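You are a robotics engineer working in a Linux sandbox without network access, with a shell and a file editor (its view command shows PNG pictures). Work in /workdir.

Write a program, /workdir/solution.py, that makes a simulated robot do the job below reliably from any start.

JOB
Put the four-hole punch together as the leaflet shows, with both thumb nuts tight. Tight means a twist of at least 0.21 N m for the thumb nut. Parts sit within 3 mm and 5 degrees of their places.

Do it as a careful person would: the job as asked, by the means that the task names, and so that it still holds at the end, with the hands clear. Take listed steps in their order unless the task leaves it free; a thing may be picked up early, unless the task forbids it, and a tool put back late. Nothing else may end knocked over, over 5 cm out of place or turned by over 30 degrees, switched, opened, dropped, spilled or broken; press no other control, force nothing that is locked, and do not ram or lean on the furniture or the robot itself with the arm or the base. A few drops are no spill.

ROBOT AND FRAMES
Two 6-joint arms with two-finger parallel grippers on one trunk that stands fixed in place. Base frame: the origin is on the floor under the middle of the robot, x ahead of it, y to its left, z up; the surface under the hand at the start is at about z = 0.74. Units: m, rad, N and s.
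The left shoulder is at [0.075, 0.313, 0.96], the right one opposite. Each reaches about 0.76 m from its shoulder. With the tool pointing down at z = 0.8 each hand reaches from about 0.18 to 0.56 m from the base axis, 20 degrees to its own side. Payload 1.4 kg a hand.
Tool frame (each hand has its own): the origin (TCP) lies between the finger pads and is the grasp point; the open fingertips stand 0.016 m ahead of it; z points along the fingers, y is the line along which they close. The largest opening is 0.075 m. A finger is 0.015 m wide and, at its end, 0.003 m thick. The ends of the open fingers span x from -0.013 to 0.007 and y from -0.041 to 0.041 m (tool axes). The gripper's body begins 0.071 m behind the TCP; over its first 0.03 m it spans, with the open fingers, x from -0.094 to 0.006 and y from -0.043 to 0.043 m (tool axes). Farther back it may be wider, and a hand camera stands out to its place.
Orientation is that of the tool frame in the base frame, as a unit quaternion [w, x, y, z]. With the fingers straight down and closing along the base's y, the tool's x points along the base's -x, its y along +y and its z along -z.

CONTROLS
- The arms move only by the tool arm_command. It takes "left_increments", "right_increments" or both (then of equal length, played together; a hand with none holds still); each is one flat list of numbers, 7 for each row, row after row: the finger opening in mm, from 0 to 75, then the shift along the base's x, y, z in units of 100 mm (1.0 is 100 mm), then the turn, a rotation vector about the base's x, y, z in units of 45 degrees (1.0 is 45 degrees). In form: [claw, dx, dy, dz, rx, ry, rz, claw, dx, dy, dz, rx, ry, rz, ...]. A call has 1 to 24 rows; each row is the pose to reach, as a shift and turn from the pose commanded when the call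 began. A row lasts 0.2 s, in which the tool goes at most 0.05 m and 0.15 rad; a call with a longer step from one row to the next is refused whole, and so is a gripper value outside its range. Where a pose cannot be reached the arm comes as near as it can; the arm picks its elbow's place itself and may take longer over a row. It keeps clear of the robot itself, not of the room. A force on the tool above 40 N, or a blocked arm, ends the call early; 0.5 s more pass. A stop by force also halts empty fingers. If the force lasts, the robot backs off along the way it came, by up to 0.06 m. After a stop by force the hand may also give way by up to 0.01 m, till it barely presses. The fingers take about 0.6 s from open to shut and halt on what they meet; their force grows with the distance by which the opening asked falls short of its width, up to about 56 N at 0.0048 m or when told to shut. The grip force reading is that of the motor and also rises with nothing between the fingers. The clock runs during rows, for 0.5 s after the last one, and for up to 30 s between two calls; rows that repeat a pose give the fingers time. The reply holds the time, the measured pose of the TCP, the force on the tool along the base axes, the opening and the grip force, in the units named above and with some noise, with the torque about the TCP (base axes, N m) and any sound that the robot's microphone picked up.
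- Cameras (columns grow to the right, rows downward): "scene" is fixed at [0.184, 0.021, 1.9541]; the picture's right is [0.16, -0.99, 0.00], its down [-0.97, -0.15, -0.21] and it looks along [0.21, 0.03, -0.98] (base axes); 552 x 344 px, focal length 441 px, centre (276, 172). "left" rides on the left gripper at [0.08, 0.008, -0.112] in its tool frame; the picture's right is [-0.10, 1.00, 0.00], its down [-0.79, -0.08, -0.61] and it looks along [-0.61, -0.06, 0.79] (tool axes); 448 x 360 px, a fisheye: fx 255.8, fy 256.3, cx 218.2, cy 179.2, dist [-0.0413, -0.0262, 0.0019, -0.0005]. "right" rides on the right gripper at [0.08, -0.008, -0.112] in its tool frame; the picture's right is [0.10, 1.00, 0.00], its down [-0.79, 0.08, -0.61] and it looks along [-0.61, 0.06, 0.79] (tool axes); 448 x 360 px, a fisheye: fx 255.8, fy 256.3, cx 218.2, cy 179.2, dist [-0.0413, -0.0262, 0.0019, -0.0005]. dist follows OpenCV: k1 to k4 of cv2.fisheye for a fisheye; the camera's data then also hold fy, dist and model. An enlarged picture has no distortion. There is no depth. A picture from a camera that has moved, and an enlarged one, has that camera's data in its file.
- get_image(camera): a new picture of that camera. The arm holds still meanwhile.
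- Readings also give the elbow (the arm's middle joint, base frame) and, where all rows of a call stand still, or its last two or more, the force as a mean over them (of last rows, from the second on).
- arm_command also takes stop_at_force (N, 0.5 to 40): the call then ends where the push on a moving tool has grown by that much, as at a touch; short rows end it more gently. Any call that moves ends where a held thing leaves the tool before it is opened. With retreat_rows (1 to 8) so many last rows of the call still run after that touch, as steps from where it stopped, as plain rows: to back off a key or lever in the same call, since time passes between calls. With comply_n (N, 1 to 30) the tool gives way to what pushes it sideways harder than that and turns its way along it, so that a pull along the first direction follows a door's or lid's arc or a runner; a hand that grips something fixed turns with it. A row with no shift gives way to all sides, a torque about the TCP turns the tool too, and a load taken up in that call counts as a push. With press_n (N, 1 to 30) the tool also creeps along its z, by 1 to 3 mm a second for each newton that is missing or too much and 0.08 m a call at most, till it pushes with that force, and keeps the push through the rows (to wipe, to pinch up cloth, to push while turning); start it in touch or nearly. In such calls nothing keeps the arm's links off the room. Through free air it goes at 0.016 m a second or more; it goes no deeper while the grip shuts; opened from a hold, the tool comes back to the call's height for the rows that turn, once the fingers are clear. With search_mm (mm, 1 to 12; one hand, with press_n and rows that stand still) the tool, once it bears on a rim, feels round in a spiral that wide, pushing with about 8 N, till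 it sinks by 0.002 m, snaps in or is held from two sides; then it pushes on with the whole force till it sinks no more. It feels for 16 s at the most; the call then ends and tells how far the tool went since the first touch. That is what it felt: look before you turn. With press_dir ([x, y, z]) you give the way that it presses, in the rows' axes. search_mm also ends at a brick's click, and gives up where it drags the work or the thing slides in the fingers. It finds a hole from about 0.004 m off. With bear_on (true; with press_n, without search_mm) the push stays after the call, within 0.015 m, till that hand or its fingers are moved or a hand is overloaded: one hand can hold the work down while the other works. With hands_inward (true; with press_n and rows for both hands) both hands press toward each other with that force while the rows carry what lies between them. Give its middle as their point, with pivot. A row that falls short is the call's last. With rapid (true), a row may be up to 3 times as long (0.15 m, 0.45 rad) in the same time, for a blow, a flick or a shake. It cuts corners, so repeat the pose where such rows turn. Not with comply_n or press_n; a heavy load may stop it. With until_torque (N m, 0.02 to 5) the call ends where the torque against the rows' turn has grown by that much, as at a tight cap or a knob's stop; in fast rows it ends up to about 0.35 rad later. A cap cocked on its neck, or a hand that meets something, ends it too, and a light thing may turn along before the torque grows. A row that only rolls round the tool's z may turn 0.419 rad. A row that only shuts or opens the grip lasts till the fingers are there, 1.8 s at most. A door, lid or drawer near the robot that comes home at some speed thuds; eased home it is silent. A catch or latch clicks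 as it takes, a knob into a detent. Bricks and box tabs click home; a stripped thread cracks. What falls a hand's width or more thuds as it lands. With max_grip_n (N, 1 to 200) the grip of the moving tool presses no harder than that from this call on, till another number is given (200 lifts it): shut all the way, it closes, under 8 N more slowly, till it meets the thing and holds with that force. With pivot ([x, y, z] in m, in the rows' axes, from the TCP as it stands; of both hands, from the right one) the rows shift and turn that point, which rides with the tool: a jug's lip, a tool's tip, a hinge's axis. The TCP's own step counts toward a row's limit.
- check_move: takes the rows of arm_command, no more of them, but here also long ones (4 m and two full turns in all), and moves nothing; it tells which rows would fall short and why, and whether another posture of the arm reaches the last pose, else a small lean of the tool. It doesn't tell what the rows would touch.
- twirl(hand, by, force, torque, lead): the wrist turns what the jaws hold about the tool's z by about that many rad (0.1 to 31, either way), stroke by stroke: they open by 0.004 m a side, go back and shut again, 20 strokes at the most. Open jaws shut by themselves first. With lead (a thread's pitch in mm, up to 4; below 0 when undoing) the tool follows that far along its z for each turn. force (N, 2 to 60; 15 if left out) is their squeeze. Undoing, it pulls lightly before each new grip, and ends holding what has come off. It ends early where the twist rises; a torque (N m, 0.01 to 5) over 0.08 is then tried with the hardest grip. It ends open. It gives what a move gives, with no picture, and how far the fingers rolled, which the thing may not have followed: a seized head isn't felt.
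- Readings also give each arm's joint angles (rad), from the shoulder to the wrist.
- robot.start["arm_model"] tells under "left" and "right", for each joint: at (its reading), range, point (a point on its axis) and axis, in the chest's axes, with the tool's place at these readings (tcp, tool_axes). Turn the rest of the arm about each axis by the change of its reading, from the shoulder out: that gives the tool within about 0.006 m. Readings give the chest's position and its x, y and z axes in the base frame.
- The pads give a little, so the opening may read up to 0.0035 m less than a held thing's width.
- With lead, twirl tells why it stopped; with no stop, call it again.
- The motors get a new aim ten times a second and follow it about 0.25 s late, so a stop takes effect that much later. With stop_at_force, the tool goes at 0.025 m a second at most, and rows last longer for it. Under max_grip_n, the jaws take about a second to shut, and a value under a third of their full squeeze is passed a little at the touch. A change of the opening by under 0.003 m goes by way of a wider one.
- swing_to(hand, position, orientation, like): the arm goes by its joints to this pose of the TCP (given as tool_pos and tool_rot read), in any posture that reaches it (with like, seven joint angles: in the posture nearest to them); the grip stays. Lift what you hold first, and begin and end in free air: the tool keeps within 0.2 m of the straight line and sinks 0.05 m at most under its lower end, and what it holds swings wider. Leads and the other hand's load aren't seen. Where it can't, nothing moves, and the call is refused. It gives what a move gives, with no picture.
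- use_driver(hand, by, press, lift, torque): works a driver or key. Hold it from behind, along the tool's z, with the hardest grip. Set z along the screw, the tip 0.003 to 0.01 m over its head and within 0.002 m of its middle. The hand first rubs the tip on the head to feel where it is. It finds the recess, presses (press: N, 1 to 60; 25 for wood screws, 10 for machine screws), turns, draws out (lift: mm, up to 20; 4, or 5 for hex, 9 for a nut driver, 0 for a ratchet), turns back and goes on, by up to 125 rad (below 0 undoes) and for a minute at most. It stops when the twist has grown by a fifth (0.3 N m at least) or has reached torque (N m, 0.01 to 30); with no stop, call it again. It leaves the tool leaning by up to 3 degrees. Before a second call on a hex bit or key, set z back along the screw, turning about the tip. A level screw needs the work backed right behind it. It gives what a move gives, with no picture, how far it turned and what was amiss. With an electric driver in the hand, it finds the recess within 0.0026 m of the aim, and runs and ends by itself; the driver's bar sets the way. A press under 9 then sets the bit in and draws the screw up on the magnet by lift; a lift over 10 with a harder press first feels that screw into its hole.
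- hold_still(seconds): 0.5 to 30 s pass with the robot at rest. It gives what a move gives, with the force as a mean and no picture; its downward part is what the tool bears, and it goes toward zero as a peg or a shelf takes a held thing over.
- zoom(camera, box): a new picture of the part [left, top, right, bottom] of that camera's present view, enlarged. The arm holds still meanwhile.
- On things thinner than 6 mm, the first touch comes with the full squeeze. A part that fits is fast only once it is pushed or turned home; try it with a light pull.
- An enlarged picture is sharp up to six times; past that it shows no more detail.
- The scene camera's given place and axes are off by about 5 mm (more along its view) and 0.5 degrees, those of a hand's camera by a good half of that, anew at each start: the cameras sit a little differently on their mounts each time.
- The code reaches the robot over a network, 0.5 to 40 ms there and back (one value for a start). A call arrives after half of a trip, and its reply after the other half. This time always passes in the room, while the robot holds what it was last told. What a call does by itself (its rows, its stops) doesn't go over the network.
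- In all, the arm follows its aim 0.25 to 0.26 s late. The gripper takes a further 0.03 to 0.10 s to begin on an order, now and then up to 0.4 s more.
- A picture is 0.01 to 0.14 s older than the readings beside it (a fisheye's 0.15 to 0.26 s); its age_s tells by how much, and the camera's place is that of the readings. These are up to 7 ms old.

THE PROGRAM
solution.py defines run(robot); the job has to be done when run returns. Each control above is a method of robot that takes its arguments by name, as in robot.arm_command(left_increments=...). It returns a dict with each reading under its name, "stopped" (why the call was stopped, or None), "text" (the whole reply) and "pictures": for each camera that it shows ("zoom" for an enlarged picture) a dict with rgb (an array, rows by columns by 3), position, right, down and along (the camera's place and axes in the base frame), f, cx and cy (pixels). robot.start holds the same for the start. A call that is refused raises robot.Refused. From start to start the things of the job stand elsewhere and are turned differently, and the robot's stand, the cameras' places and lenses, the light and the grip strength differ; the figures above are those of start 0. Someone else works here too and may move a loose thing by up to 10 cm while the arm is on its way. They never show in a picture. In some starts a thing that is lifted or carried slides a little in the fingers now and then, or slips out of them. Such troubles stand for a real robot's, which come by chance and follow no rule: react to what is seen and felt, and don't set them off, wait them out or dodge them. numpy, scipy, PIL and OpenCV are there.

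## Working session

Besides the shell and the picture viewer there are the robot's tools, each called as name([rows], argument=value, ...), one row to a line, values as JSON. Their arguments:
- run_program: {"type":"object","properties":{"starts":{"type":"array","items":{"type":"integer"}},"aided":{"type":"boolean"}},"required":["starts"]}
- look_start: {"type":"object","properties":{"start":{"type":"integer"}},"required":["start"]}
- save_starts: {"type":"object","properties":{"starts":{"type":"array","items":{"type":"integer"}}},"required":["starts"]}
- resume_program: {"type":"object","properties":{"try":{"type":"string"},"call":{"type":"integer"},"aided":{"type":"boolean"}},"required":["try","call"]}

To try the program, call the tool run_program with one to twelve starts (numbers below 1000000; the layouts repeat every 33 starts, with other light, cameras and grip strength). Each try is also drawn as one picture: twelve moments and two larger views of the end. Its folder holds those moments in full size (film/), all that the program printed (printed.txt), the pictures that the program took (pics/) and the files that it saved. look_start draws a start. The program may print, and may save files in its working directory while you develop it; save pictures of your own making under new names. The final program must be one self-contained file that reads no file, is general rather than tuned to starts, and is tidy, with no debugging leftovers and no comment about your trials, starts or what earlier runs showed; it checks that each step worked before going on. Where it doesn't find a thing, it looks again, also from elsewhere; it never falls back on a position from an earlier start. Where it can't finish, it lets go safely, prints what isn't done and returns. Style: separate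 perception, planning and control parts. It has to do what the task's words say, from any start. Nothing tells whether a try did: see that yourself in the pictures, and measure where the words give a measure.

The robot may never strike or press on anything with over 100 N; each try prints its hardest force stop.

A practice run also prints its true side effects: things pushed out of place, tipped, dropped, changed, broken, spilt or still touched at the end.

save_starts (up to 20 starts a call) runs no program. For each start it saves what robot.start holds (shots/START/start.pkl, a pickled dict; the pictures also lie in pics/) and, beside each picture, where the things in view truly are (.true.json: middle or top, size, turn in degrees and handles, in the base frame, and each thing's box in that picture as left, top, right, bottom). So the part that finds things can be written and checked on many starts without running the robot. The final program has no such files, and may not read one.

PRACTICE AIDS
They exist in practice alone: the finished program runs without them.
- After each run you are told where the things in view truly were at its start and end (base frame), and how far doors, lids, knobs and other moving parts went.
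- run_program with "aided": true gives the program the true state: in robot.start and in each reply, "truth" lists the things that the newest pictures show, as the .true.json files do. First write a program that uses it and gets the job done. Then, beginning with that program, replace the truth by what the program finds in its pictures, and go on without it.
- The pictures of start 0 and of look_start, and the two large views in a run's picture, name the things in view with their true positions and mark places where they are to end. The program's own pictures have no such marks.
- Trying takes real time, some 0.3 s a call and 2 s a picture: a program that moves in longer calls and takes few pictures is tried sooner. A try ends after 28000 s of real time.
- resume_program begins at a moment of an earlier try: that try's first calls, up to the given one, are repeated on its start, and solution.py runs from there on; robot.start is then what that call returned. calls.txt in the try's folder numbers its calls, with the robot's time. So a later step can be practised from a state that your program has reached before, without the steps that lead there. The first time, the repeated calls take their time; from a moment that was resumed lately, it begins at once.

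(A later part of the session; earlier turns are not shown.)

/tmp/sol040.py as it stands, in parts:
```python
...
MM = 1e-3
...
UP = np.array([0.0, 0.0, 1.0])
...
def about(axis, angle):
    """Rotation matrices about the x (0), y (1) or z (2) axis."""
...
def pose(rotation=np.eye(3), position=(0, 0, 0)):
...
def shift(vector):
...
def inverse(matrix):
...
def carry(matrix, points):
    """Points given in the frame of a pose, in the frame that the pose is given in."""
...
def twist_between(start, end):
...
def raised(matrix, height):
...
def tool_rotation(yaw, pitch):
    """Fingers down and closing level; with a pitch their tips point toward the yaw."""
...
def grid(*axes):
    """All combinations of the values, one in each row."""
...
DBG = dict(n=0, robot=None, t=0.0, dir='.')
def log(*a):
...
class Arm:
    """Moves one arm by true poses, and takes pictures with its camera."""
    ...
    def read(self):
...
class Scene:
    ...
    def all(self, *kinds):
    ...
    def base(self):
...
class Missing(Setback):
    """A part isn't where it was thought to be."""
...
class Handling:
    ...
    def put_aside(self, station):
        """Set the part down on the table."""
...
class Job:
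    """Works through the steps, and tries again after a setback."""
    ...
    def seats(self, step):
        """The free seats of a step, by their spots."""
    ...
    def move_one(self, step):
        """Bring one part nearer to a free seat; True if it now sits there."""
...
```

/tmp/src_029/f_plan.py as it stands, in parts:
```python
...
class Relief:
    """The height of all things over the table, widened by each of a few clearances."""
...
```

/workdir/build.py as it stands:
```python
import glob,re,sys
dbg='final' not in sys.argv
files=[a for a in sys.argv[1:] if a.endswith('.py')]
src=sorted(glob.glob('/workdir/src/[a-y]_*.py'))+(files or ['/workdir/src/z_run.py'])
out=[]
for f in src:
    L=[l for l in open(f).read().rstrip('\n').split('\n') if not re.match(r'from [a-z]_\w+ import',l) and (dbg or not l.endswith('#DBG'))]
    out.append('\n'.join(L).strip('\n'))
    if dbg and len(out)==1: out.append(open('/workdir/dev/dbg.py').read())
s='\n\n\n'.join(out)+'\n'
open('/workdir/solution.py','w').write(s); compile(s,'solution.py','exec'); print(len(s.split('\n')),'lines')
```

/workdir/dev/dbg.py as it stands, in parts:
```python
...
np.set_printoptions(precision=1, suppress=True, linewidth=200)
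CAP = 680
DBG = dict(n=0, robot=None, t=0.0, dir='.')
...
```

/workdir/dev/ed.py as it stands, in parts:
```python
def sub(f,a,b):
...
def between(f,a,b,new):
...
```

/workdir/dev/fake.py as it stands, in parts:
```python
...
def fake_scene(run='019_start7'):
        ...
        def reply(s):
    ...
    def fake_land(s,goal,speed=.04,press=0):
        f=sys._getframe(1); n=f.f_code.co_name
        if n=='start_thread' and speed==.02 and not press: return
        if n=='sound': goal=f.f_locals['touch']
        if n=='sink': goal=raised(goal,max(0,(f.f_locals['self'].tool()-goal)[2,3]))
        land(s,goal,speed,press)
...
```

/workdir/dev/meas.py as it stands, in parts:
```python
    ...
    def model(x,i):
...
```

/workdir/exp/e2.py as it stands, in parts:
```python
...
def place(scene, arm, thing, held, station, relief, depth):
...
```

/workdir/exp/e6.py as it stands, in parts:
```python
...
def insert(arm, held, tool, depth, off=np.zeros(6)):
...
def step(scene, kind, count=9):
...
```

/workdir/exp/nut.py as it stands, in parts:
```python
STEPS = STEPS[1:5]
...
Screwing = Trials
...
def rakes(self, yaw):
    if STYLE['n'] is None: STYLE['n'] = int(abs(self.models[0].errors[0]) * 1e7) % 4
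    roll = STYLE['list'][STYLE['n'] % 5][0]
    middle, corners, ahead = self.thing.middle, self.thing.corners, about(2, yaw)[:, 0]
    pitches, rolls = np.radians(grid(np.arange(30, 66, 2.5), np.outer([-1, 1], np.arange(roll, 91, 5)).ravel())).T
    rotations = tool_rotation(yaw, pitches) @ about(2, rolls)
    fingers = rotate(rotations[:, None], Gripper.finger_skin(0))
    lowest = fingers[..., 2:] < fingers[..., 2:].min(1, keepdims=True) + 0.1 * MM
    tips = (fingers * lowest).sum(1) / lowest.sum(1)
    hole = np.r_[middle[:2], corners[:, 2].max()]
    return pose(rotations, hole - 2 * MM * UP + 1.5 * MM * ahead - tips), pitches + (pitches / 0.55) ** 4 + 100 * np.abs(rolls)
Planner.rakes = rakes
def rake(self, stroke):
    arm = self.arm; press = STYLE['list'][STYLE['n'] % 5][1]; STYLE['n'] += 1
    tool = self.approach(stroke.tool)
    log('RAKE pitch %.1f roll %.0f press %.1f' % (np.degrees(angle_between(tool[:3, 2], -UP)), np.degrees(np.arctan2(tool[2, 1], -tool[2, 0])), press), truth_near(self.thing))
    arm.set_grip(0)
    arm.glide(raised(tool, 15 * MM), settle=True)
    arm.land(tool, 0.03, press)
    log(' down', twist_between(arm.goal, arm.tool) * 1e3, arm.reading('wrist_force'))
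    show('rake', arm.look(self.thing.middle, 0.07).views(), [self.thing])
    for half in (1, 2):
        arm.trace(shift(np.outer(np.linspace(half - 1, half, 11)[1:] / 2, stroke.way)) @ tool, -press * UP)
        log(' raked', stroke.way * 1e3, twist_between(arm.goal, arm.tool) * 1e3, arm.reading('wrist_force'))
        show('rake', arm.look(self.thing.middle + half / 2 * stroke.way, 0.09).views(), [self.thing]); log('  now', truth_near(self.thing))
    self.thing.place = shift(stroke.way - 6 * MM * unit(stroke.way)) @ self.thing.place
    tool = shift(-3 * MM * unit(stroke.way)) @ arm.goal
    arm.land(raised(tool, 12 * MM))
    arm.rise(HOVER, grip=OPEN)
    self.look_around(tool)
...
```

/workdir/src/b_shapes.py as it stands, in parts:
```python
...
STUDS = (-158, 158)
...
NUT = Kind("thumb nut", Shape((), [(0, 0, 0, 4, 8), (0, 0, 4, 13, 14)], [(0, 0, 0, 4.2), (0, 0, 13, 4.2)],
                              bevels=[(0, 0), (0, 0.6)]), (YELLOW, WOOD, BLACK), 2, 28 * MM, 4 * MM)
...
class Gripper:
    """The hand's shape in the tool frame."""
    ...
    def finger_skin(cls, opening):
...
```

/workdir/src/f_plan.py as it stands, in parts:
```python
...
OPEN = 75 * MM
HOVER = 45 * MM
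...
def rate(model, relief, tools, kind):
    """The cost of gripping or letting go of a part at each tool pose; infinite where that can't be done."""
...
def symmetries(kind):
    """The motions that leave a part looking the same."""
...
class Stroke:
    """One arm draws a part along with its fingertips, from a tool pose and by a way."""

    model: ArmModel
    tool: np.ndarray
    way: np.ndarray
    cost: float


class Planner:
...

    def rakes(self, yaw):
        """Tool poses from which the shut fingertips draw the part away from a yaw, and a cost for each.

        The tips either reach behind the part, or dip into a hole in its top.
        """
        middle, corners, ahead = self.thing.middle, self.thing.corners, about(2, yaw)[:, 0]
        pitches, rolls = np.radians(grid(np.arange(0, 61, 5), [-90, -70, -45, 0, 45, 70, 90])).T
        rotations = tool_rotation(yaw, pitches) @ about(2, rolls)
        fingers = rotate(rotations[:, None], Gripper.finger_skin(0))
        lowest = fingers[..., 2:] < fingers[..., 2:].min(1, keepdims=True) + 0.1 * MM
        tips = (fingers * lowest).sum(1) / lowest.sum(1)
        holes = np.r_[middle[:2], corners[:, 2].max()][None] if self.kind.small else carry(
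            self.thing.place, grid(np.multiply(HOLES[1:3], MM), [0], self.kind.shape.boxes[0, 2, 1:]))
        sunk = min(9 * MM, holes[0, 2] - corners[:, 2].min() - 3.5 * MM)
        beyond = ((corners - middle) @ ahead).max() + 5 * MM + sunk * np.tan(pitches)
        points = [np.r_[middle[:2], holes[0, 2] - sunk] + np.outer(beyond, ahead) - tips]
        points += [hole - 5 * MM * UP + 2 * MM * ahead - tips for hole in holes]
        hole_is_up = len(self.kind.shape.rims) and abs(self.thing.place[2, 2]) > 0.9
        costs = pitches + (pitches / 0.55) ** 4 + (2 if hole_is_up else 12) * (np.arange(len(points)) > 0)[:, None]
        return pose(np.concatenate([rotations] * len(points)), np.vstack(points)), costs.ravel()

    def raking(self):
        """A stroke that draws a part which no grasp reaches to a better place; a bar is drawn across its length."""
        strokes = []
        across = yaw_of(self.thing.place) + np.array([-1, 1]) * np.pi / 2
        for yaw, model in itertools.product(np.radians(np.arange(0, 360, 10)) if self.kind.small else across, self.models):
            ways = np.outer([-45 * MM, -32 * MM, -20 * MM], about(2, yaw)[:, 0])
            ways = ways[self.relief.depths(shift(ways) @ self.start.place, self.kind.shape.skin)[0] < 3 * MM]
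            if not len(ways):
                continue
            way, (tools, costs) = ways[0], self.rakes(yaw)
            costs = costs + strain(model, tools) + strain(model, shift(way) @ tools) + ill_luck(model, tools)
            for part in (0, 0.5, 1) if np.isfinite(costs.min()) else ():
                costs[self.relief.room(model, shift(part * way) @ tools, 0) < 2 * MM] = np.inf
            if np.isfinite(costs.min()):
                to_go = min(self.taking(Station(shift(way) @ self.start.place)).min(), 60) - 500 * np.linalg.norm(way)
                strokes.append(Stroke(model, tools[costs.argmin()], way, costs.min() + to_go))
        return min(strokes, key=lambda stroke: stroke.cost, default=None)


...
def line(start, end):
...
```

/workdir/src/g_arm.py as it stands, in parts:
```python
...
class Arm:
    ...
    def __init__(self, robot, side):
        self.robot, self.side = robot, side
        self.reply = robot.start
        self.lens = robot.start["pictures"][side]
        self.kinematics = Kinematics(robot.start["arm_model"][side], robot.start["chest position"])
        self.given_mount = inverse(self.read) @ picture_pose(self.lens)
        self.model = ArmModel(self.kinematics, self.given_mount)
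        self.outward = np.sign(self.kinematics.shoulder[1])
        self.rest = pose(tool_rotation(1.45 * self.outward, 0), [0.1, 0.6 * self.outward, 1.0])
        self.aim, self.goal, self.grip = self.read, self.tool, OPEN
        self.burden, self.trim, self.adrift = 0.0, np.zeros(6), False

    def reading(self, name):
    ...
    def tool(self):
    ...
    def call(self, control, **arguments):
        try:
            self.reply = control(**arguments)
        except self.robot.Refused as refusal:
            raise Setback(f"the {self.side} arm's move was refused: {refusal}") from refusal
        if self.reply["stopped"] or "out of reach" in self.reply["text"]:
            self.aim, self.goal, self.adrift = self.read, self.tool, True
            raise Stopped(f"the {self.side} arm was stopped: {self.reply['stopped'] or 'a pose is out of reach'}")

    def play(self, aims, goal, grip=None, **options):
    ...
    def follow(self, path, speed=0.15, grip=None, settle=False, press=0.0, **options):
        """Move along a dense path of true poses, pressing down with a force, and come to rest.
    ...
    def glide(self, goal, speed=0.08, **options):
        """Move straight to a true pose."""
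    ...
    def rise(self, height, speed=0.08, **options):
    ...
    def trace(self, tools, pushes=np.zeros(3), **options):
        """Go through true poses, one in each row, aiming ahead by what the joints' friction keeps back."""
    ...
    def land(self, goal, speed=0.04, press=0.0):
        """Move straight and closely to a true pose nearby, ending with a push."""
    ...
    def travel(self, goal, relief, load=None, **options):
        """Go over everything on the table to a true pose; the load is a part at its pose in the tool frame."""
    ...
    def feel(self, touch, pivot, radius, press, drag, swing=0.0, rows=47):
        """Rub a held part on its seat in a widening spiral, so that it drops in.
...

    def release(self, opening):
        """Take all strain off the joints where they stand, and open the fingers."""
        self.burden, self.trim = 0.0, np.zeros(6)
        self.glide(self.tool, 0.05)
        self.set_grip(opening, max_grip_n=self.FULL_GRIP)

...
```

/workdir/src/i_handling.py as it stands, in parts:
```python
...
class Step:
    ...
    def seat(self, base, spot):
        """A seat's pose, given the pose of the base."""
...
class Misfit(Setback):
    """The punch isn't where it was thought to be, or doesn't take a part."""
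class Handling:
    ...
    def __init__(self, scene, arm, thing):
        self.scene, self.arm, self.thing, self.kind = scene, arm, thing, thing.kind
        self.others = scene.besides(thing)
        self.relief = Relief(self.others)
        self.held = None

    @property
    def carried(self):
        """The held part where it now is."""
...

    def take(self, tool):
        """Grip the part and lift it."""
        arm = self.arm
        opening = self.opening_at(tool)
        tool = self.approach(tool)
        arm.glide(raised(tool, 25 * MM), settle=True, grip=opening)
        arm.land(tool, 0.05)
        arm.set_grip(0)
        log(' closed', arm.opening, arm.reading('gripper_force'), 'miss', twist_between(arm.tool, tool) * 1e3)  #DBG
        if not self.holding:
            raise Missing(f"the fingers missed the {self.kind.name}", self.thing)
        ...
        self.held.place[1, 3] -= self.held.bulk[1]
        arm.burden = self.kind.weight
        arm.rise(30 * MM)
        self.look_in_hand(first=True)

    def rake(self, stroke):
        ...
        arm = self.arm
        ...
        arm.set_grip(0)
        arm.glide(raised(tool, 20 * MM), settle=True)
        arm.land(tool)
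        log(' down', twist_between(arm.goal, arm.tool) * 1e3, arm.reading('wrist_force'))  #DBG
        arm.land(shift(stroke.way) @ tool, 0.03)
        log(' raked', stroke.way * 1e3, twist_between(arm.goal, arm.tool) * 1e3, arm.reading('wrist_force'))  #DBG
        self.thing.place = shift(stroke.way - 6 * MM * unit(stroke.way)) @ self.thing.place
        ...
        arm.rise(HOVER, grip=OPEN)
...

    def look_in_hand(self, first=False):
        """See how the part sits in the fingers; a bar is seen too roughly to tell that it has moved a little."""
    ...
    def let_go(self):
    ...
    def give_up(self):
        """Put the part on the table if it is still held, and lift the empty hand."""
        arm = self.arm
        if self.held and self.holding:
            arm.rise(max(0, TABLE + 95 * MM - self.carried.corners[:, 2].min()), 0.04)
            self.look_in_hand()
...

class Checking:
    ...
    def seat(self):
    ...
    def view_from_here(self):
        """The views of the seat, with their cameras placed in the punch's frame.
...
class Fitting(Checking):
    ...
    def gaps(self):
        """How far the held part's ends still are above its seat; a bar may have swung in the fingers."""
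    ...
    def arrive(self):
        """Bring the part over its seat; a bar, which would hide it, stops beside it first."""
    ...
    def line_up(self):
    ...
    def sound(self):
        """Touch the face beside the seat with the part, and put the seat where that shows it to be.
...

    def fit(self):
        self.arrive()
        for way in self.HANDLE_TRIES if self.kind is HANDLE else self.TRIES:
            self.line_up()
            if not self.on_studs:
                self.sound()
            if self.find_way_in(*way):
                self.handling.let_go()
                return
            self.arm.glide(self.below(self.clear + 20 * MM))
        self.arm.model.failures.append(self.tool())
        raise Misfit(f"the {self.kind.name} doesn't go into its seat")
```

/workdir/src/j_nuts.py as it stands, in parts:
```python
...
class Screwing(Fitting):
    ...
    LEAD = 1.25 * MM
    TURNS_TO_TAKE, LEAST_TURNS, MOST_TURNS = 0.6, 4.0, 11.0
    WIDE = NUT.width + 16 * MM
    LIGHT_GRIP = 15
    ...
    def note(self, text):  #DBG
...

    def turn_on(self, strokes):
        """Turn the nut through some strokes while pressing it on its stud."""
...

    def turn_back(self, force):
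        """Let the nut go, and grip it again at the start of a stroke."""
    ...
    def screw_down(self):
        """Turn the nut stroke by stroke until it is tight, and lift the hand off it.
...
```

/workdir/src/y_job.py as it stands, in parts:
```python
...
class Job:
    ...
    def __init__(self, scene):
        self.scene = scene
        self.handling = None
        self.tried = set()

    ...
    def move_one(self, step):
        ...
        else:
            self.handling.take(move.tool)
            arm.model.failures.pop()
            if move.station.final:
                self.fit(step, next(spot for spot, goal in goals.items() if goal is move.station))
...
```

```bash
cd /workdir && grep -n "NUT = \|NUT=" -A4 src/b_shapes.py && grep -n "def floors_under" -A12 src/*.py && cat > /tmp/e1.py <<'E'
import sys; sys.path.insert(0,'/workdir/dev')
from ed import *
# ---- arm: pull test
sub('g_arm.py','''    def release(self, opening):''','''    def is_held_back(self):
        """Pull up lightly; if the hand doesn't come up, ease off again and return True."""
        before = self.tool
        self.land(raised(before, 9 * MM), 0.02)
        log('  pull %.1f' % ((self.tool - before)[2, 3] * 1e3))  #DBG
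        if self.tool[2, 3] - before[2, 3] > 3.2 * MM:
            return False
        self.land(before)
        return True

    def release(self, opening):''')
# ---- handling
sub('i_handling.py','''    def take(self, tool):
        """Grip the part and lift it."""''','''    def is_on_thread(self):
        """Whether the gripped part is a thumb nut that has already taken on its stud."""
        middle = carry(inverse(self.scene.base.place), self.carried.middle)
        near = np.hypot(abs(middle[0]) - max(STUDS) * MM, middle[1]) < 30 * MM
        return self.kind is NUT and near and self.arm.is_held_back()

    def take(self, tool):
        """Grip the part and lift it; False if it is fast on its thread and is left there."""''')
sub('i_handling.py','''        arm.burden = self.kind.weight
        arm.rise(30 * MM)
        self.look_in_hand(first=True)
''','''        if self.is_on_thread():
            self.let_go()
            return False
        arm.burden = self.kind.weight
        arm.rise(30 * MM)
        self.look_in_hand(first=True)
        return True
''')
between('i_handling.py','''        arm.glide(raised(tool, 20 * MM), settle=True)
        arm.land(tool)
''','''        log(' raked',''','''        arm.glide(raised(tool, 15 * MM), settle=True)
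        arm.land(tool, 0.03, stroke.press)
        log(' down', twist_between(arm.goal, arm.tool) * 1e3, arm.reading('wrist_force'), 'press', stroke.press)  #DBG
        arm.trace(shift(np.outer(np.linspace(0, 1, 21)[1:], stroke.way)) @ tool, -stroke.press * UP)
''')
sub('i_handling.py','''        """Put the part on the table if it is still held, and lift the empty hand."""
        arm = self.arm
        if self.held and self.holding:
''','''        """Put the part on the table if it is still held, or leave it if it won't come; then lift the empty hand."""
        arm = self.arm
        if self.held and self.holding:
            if arm.jolts - self.jolts > 1 or self.is_on_thread():
                self.let_go()
                return
''')
sub('i_handling.py','''        self.held = None

    @property
    def carried''','''        self.held, self.jolts = None, arm.jolts

    @property
    def carried''')
sub('g_arm.py','''        self.burden, self.trim, self.adrift = 0.0, np.zeros(6), False
''','''        self.burden, self.trim, self.adrift, self.jolts = 0.0, np.zeros(6), False, 0
''')
sub('g_arm.py','''            self.aim, self.goal, self.adrift = self.read, self.tool, True
''','''            self.aim, self.goal, self.adrift = self.read, self.tool, True
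            self.jolts += "force" in (self.reply["stopped"] or "")
''')
# ---- planner
sub('f_plan.py','''    """One arm draws a part along with its fingertips, from a tool pose and by a way."""
''','''    """One arm draws a part along with its fingertips, from a tool pose, by a way and with a downward push."""
''')
sub('f_plan.py','''    way: np.ndarray
    cost: float
''','''    way: np.ndarray
    press: float
    cost: float
''')
between('f_plan.py','''    def rakes(self, yaw):''','''        rotations = tool_rotation(yaw, pitches) @''','''    def rakes(self, yaw):
        """Tool poses from which the shut fingertips draw the part away from a yaw, with a push and a cost for each.

        The tips either reach behind the part, or press into a hole in its top.
        """
        middle, corners, ahead = self.thing.middle, self.thing.corners, about(2, yaw)[:, 0]
        pitches, rolls = np.radians(grid(np.r_[0:50:5, 50:66:2.5], [-90, -70, -60, -45, 0, 45, 60, 70, 90])).T
''')
sub('f_plan.py','hole - 5 * MM * UP + 2 * MM * ahead','hole - 2 * MM * UP + 1.5 * MM * ahead')
between('f_plan.py','''        costs = pitches + (pitches / 0.55) ** 4 + (2 if''','''    def raking(self):''','''        in_hole = np.repeat(np.arange(len(points)) > 0, len(pitches))
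        costs = np.tile(pitches + (pitches / 0.55) ** 4, len(points)) + (2 if hole_is_up else 12) * in_hole
        costs += 6 * in_hole * np.tile(np.abs(np.abs(rolls) - 1.15), len(points))
        return pose(np.concatenate([rotations] * len(points)), np.vstack(points)), 2.0 * in_hole, costs

''')
sub('f_plan.py','way, (tools, costs) = ways[0]','way, (tools, pushes, costs) = ways[0]')
sub('f_plan.py','''                strokes.append(Stroke(model, tools[costs.argmin()], way, costs.min() + to_go))''','''                best = costs.argmin()
                strokes.append(Stroke(model, tools[best], way, pushes[best], costs[best] + to_go))''')
# ---- nuts
sub('j_nuts.py','''    TURNS_TO_TAKE, LEAST_TURNS, MOST_TURNS = 0.6, 4.0, 11.0
''','''    LEAST_TURNS, MOST_TURNS = 4.0, 11.0
    # For each try: the aim's offset away from the camera and across that, and the radius of the rubbing, in mm.
    AIMS = ((1.5, -1.5, 2.5), (2.5, -3, 4), (0, 0, 4), (1.5, -1.5, 4), (3, 0.5, 3), (-1, -2.5, 4), (1, -1, 6),
            (-2, 1.5, 4), (4.5, -1.5, 4), (2, -2, 2.5), (1, -5, 4), (-3, -1, 5))
''')
between('j_nuts.py','''    def turn_on(self, strokes):''','''    def turn_back(self, force):''','''    def turn_on(self, tools, radius):
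        """Set the nut on the stud, rub it about if it doesn't drop on, and turn it through a stroke.

        True if a light pull then no longer lifts it.
        """
        arm = self.arm
        arm.follow(raised(tools[:1], 8 * MM), settle=True)
        try:
            arm.land(tools[0], 0.02, 2.0)
            self.note('landed')  #DBG
            if self.gaps().mean() > self.step.depth - 1.7 * MM:
                arm.feel(tools[0], self.seat[:3, 3], radius, 2.0, 0.0, 0.11, rows=23 if radius < 3.5 * MM else 47)
            arm.trace(np.concatenate([line(a, b)[[4, 9]] for a, b in zip(tools, tools[1:])]), -2.0 * UP)
        except Stopped:
            if not self.handling.holding:
                raise
        self.note('turned %d' % len(tools)); self.gaps()  #DBG
        return arm.is_held_back()

    def start_thread(self):
        """Make the nut take on its thread.

        Leaves the stroke at a height at which the fingers hold the nut all the way down and clear the guide bar.
        """
        arm = self.arm
        for attempt, (farther, across, radius) in enumerate(np.multiply(self.AIMS, MM)):
            if attempt % 3 == 0:
                self.line_up()
                self.sound()
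            stroke = self.stroke(self.tool())
            tools = shift(farther * self.away + across * np.cross(UP, self.away) + (self.step.depth - MM) * UP) @ stroke
            if self.turn_on(tools, radius):
                self.tools = self.with_tips_at(stroke, self.handling.carried.place[2, 3] + 3.2 * MM)
                return
            now = np.linalg.norm(twist_between(arm.goal, tools), axis=1).argmin()
            arm.rise(6 * MM)
            arm.follow(raised(tools[now::-1], 21 * MM if attempt % 3 == 2 else 14 * MM))
        raise Misfit("the thumb nut doesn't take on its thread")

    @staticmethod
    def with_tips_at(stroke, level):
        return raised(stroke, level - carry(stroke[-1], Gripper.finger_skin(NUT.width))[:, 2].min())

''')
between('j_nuts.py','''    def fit(self):''',None,'''    def fit(self):
        if self.handling.held:
            self.arrive()
            self.start_thread()
        else:
            self.reach_for_nut()
        self.axis = self.seat[:3, 3]
        self.thing.place, self.handling.held = self.seat, None
        self.screw_down()

    def reach_for_nut(self):
        """Bring the open fingers around a nut that is already on its thread."""
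        arm = self.arm
        grips = symmetries(NUT) @ pose(tool_rotation(0, 0), [0, 0, 25 * MM])
        grip = grips[rate(arm.model, self.handling.relief, self.seat @ grips, NUT).argmin()]
        arm.travel(raised(self.stroke(self.seat @ grip)[0], HOVER), Relief(self.scene.things), grip=OPEN)
        if not self.view_from_here():
            raise Misfit("the punch isn't seen")
        self.return_to(self.with_tips_at(self.stroke(self.seat @ grip), self.seat[2, 3] + 8 * MM))

    def return_to(self, stroke):
        self.tools, self.turns = stroke, self.LEAST_TURNS
        self.arm.travel(raised(stroke[0], HOVER), Relief(self.scene.things), grip=OPEN)
        self.arm.glide(stroke[0], grip=self.WIDE)

    def check(self, views):
        """A nut that is seen to stand high is turned on; if it still isn't seen to be down, that is reported."""
        for last in (False, False, True):
            try:
                return super().check(views)
            except Setback as doubt:
                log('DOUBT', doubt.args[0])  #DBG
                if last:
                    return self.scene.remarks.append(doubt.args[0])
            self.return_to(raised(self.tools, 1.5 * MM))
            self.screw_down()
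            views = self.view_from_here()
''')
E
python3 /tmp/e1.py; sed -n 1,40p dev/ed.py; grep -n "STUDS =\|HOLES =" src/*.py; grep -n "def tool_rotation" -A8 src/*.py; grep -h "RAKE\|PICK collar.*rake" runs/041*/log.txt
```

```text
192:NUT = Kind("thumb nut", Shape((), [(0, 0, 0, 4, 8), (0, 0, 4, 13, 14)], [(0, 0, 0, 4.2), (0, 0, 13, 4.2)],
193-                              bevels=[(0, 0), (0, 0.6)]), (YELLOW, WOOD, BLACK), 2, 28 * MM, 4 * MM)
194-SPRING = Kind("spring", Shape((), [(0, 0, 0, 26, 7.4)], bevels=0.4), (YELLOW, WOOD, BLACK), 4, 15 * MM, 11 * MM, True)
195-PIN = Kind("pin", Shape((), [(0, 0, 0, 37, 3), (0, 0, 37, 49, 7.9)], bevels=[(0.9, 0), (0, 1.3)]),
196-           (BLACK, STEEL), 4, 16 * MM, 39 * MM)
src/b_shapes.py:265:    def floors_under(self, point, sunk):
src/b_shapes.py-266-        """The heights of the flat tops that lie under or over a point, and of floors sunk into the holes there."""
src/b_shapes.py-267-        local, boxes, rims = carry(inverse(self.place), point), self.shape.boxes, self.shape.rims
src/b_shapes.py-268-        inside = ((boxes[:, :2, 0] < local[:2]) & (local[:2] < boxes[:, :2, 1])).all(1)
src/b_shapes.py-269-        tops = list(boxes[inside, 2, 1])
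src/b_shapes.py-270-        if tops and sunk and (np.linalg.norm(rims[:, :2] - local[:2], axis=1) < 9 * MM).any():
src/b_shapes.py-271-            tops.append(max(tops) - sunk)
src/b_shapes.py-272-        return [carry(self.place, [*local[:2], top])[2] for top in tops]
src/b_shapes.py-273-
src/b_shapes.py-274-
src/b_shapes.py-275-def as_one(things):
src/b_shapes.py-276-    """Things that are all turned alike, as one thing in the frame of the first."""
src/b_shapes.py-277-    first = things[0]
def sub(f,a,b):
    f='/workdir/src/'+f; s=open(f).read(); assert s.count(a)==1,(f,s.count(a),a); open(f,'w').write(s.replace(a,b))
def between(f,a,b,new):
    f='/workdir/src/'+f; s=open(f).read(); i=s.index(a); j=s.index(b,i) if b else len(s); open(f,'w').write(s[:i]+new+s[j:])
src/b_shapes.py:173:HOLES = (-120, -40, 40, 120)
src/b_shapes.py:174:STUDS = (-158, 158)
src/a_geometry.py:99:def tool_rotation(yaw, pitch):
src/a_geometry.py-100-    """Fingers down and closing level; with a pitch their tips point toward the yaw."""
src/a_geometry.py-101-    return about(2, yaw) @ about(1, -np.asarray(pitch, float)) @ FINGERS_DOWN
src/a_geometry.py-102-
src/a_geometry.py-103-
src/a_geometry.py-104-def unit(vector):
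src/a_geometry.py-105-    return vector / (np.linalg.norm(vector, axis=-1, keepdims=True) + 1e-12)
src/a_geometry.py-106-
src/a_geometry.py-107-
  179   25  161 PICK collar left [784.4 345.7 746. ] tilt 0 cost 114.1 pitch 55 elbow 0.56 rake
  190   25  166 RAKE pitch 54.9 roll 70 press 2.5 truth [785. 346. 746.] tilt 0 yaw -164.0 err [ 1.9 -0.7 -4.1]
  204   27  169 PICK collar left [785.2 344.5 746. ] tilt 0 cost 98.2 pitch 58 elbow 0.55 rake
  217   27  174 RAKE pitch 56.9 roll -60 press 1.0 truth [785. 346. 746.] tilt 0 yaw -164.0 err [ 2.3 -1.3 -4.3]
  215   16  182 PICK collar left [785.4 344.1 746. ] tilt 0 cost 114.4 pitch 55 elbow 0.53 rake
  228   16  187 RAKE pitch 54.6 roll -71 press 2.5 truth [785. 346. 746.] tilt 0 yaw -164.0 err [ 1.2 -3.1 -2.4]
```

```bash
cd /workdir && cat > /tmp/e2.py <<'E'
import sys; sys.path.insert(0,'/workdir/dev')
from ed import *
between('y_job.py','''        else:
            self.handling.take(move.tool)
''','''        self.handling = None
        return thing.seated''','''        elif self.handling.take(move.tool):
            arm.model.failures.pop()
            if move.station.final:
                self.fit(step, next(spot for spot, goal in goals.items() if goal is move.station))
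                log('SEATED', step.kind.name)  #DBG
            else:
                self.handling.put_aside(move.station)
        else:
            spot = STUDS[int(carry(inverse(self.scene.base.place), thing.middle)[0] > 0)]
            if spot not in goals:
                raise Missing("a thumb nut that was taken to be loose is screwed on", thing)
            self.fit(step, spot)
''')
E
python3 /tmp/e2.py; sed -i 's/^CAP = 680/CAP = 1300/' dev/dbg.py
python3 - <<'E'
import re
s=open('/workdir/dev/fake.py').read()
s=s.replace("if n=='start_thread' and speed==.02 and not press: return","""if n=='is_held_back' and speed==.02:
            DBG['pulls']=DBG.get('pulls',0)+1
            if DBG['pulls']%5==0: return""")
open('/workdir/dev/fake.py','w').write(s)
E
python3 build.py && (OMP_NUM_THREADS=1 python3 dev/plan.py 041_start17 2>&1 | tail -12 & OMP_NUM_THREADS=1 python3 dev/fake.py 030_start0 2>&1 | tail; wait); grep -c SEATED /tmp/w/log.txt; grep "SETBACK\|FAILED" /tmp/w/log.txt | head; cat dev/plan.py; cat dev/lib.py | head -30
```

```text
3384 lines
041_start17 5s dieL1 dieL1 dieL3/p23 dieL4/p30 papL1 colL10/p45 RAKEcolL-6p55 y0.77 [ 2. -6.  8.] (colL9) colL2 guiR1 thuR1/240° (thuR7) thuL1/240° sprL1 sprL1 sprL1 sprL3/p23 pinR1 pinR1 pinR2 !!NO pin [] hanR2
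1137.1999999999994 748 30.492414668
19
import sys; sys.path.insert(0,'/workdir/dev'); import lib, close, glob
from sol import *
DBG['dir']='/tmp/w'
for run in sys.argv[1:]:
    scene=close.load(run); job=Job(scene); out=[]; n=0; t0=time.process_time()
    while job.open_steps() and n<45:
        n+=1; step=job.open_steps()[0]
        goals={s:Station(seat,final=True) for s,seat in job.seats(step).items()}
        try: move,thing=job.choose(step,list(goals.values()))
        except Missing:
            out.append('!!NO %s %s'%(step.kind.name,[tuple((t.middle[:2]*1e3).round()) for t in scene.all(step.kind) if not t.seated]))
            for t in [t for t in scene.all(step.kind) if not t.seated]: scene.things.remove(t)
            for seat in job.seats(step).values(): scene.things.append(Thing(step.kind,seat,True))
            continue
        m=move.model; s='%s%s%.0f'%(step.kind.name[:3],'L' if m is scene.arms[0].model else 'R',move.cost)
        if isinstance(move,Stroke): thing.place=shift(move.way)@thing.place; s='RAKE'+s+'p%.0f y%.2f %s'%(np.degrees(angle_between(move.tool[:3,2],-UP)),move.tool[2,1],((move.tool[:3,3]+.016*move.tool[:3,2]+move.way-thing.middle)*1e3).round())
        else:
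            held=Thing(thing.kind,inverse(move.tool)@thing.place); relief=Relief(scene.besides(thing))
            c,tool=setting_down(m,relief,held,move.station)
            if move.station.final:
                thing.place,thing.seated=move.station.place,True
                s+='/e%.2f,%.2f'%(m.posture(tool)[2],m.kinematics.backward(tool)[2]) if m.outstretched(tool) else ''
                s+='/p%.0f'%np.degrees(a) if (a:=angle_between(tool[:3,2],-UP))>0.3 else ''
                if step.kind is NUT: a,b=widest_stroke(m,relief,tool,thing.place[:3,3],44*MM); s+='/%.0f°'%np.degrees(a-b)
            else: thing.place=move.station.place; s='('+s+')'
        out.append(s)
    print(run,'%.0fs'%(time.process_time()-t0),' '.join(out),flush=True)
import sys,glob,re,types
def load(upto='y'):
    src=[f for f in sorted(glob.glob('/workdir/src/[a-y]_*.py')) if f.split('/')[-1][0]<=upto]
    m=types.ModuleType('sol'); sys.modules['sol']=m
    for i,f in enumerate(src):
        exec(compile(re.sub(r'(?m)^from [a-z]_\w+ import.*$','',open(f).read()),f,'exec'),m.__dict__)
        if i==0: exec(compile(open('/workdir/dev/dbg.py').read(),'dbg','exec'),m.__dict__)
    import os; m.DBG['dir']=os.environ.get('WDIR','/tmp/w'); os.makedirs('/tmp/w',exist_ok=True)
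    return m
load()
```

```bash
cd /workdir && cat > /tmp/t2.py <<'E'
import sys; sys.path.insert(0,'/workdir/dev')
from fake import *
scene=fake_scene('030_start0'); job=Job(scene); open('/tmp/w/log.txt','w')
for step in STEPS[:4]:
    for t,seat in zip(scene.all(step.kind),list(job.seats(step).values())): t.place,t.seated=seat,True
step=STEPS[4]; t=scene.all(NUT)[0]; t.place=raised(job.seats(step)[158],5*MM)
Arm.SLACK=Arm.SLACK*0; land=Arm.land
def fake_land(s,goal,speed=.04,press=0):
    f=sys._getframe(1); n=f.f_code.co_name
    if n=='is_held_back' and speed==.02: return
    land(s,goal,speed,press)
Arm.land=fake_land
Screwing.AIMED_TWIST=-1; Screwing.MOST_TURNS=2; Screwing.LEAST_TURNS=1
print(job.move_one(step))
E
OMP_NUM_THREADS=1 python3 /tmp/t2.py; cut -c1-170 /tmp/w/log.txt | head -30; tar czf dev/backup/src_042.tgz src exp dev/*.py
```

```text
True
    0    1  108 PICK thumb nut right [ 479.2 -110.8  807.5] tilt 0 cost 2.0 pitch 0 elbow 0.96 final
    8    1  113  delta [0. 0. 0. 0. 0. 0.] no truth
   14    1  116  closed 0.027 0.0 miss [-0.  0. -0. -0. -0. -0.]
   14    1  116   pull 0.0
   26    1  123  slid 0.90 -> 0.90 [  0.1 -28.5   0. ]
   26    1  123  ref 0.90 300 [0. 0. 0. 0. 0. 0.]
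   37    1  130   nut stroke open 27.0 grip 0.0 moment [0.0, 0.02, -0.02] tcp [ 0.  0. 24.] yaw 86.2
   48    1  135   nut stroke open 27.0 grip 0.0 moment [0.0, 0.02, -0.02] tcp [ 0.  0. 24.] yaw 86.2
   56    1  140   twists [-0.02]
   56    1  140   nut tight open 27.0 grip 0.0 moment [0.0, 0.02, -0.02] tcp [ 0.   0.  24.8] yaw -41.1
   56    1  140   nut turns 2.3
   59    2  144  slid 0.90 -> 0.90 [  0.1 -28.5   0. ]
   59    2  144  ref 0.90 300 [0. 0. 0. 0. 0. 0.]
   64    2  146  slid 0.90 -> 0.90 [  0. -15.   0.]
   64    2  146  ref 0.90 300 [0. 0. 0. 0. 0. 0.]
   64    2  146  done thumb nut 5 2 0.90 [0. 0. 0. 0. 0. 0.] True no truth
```

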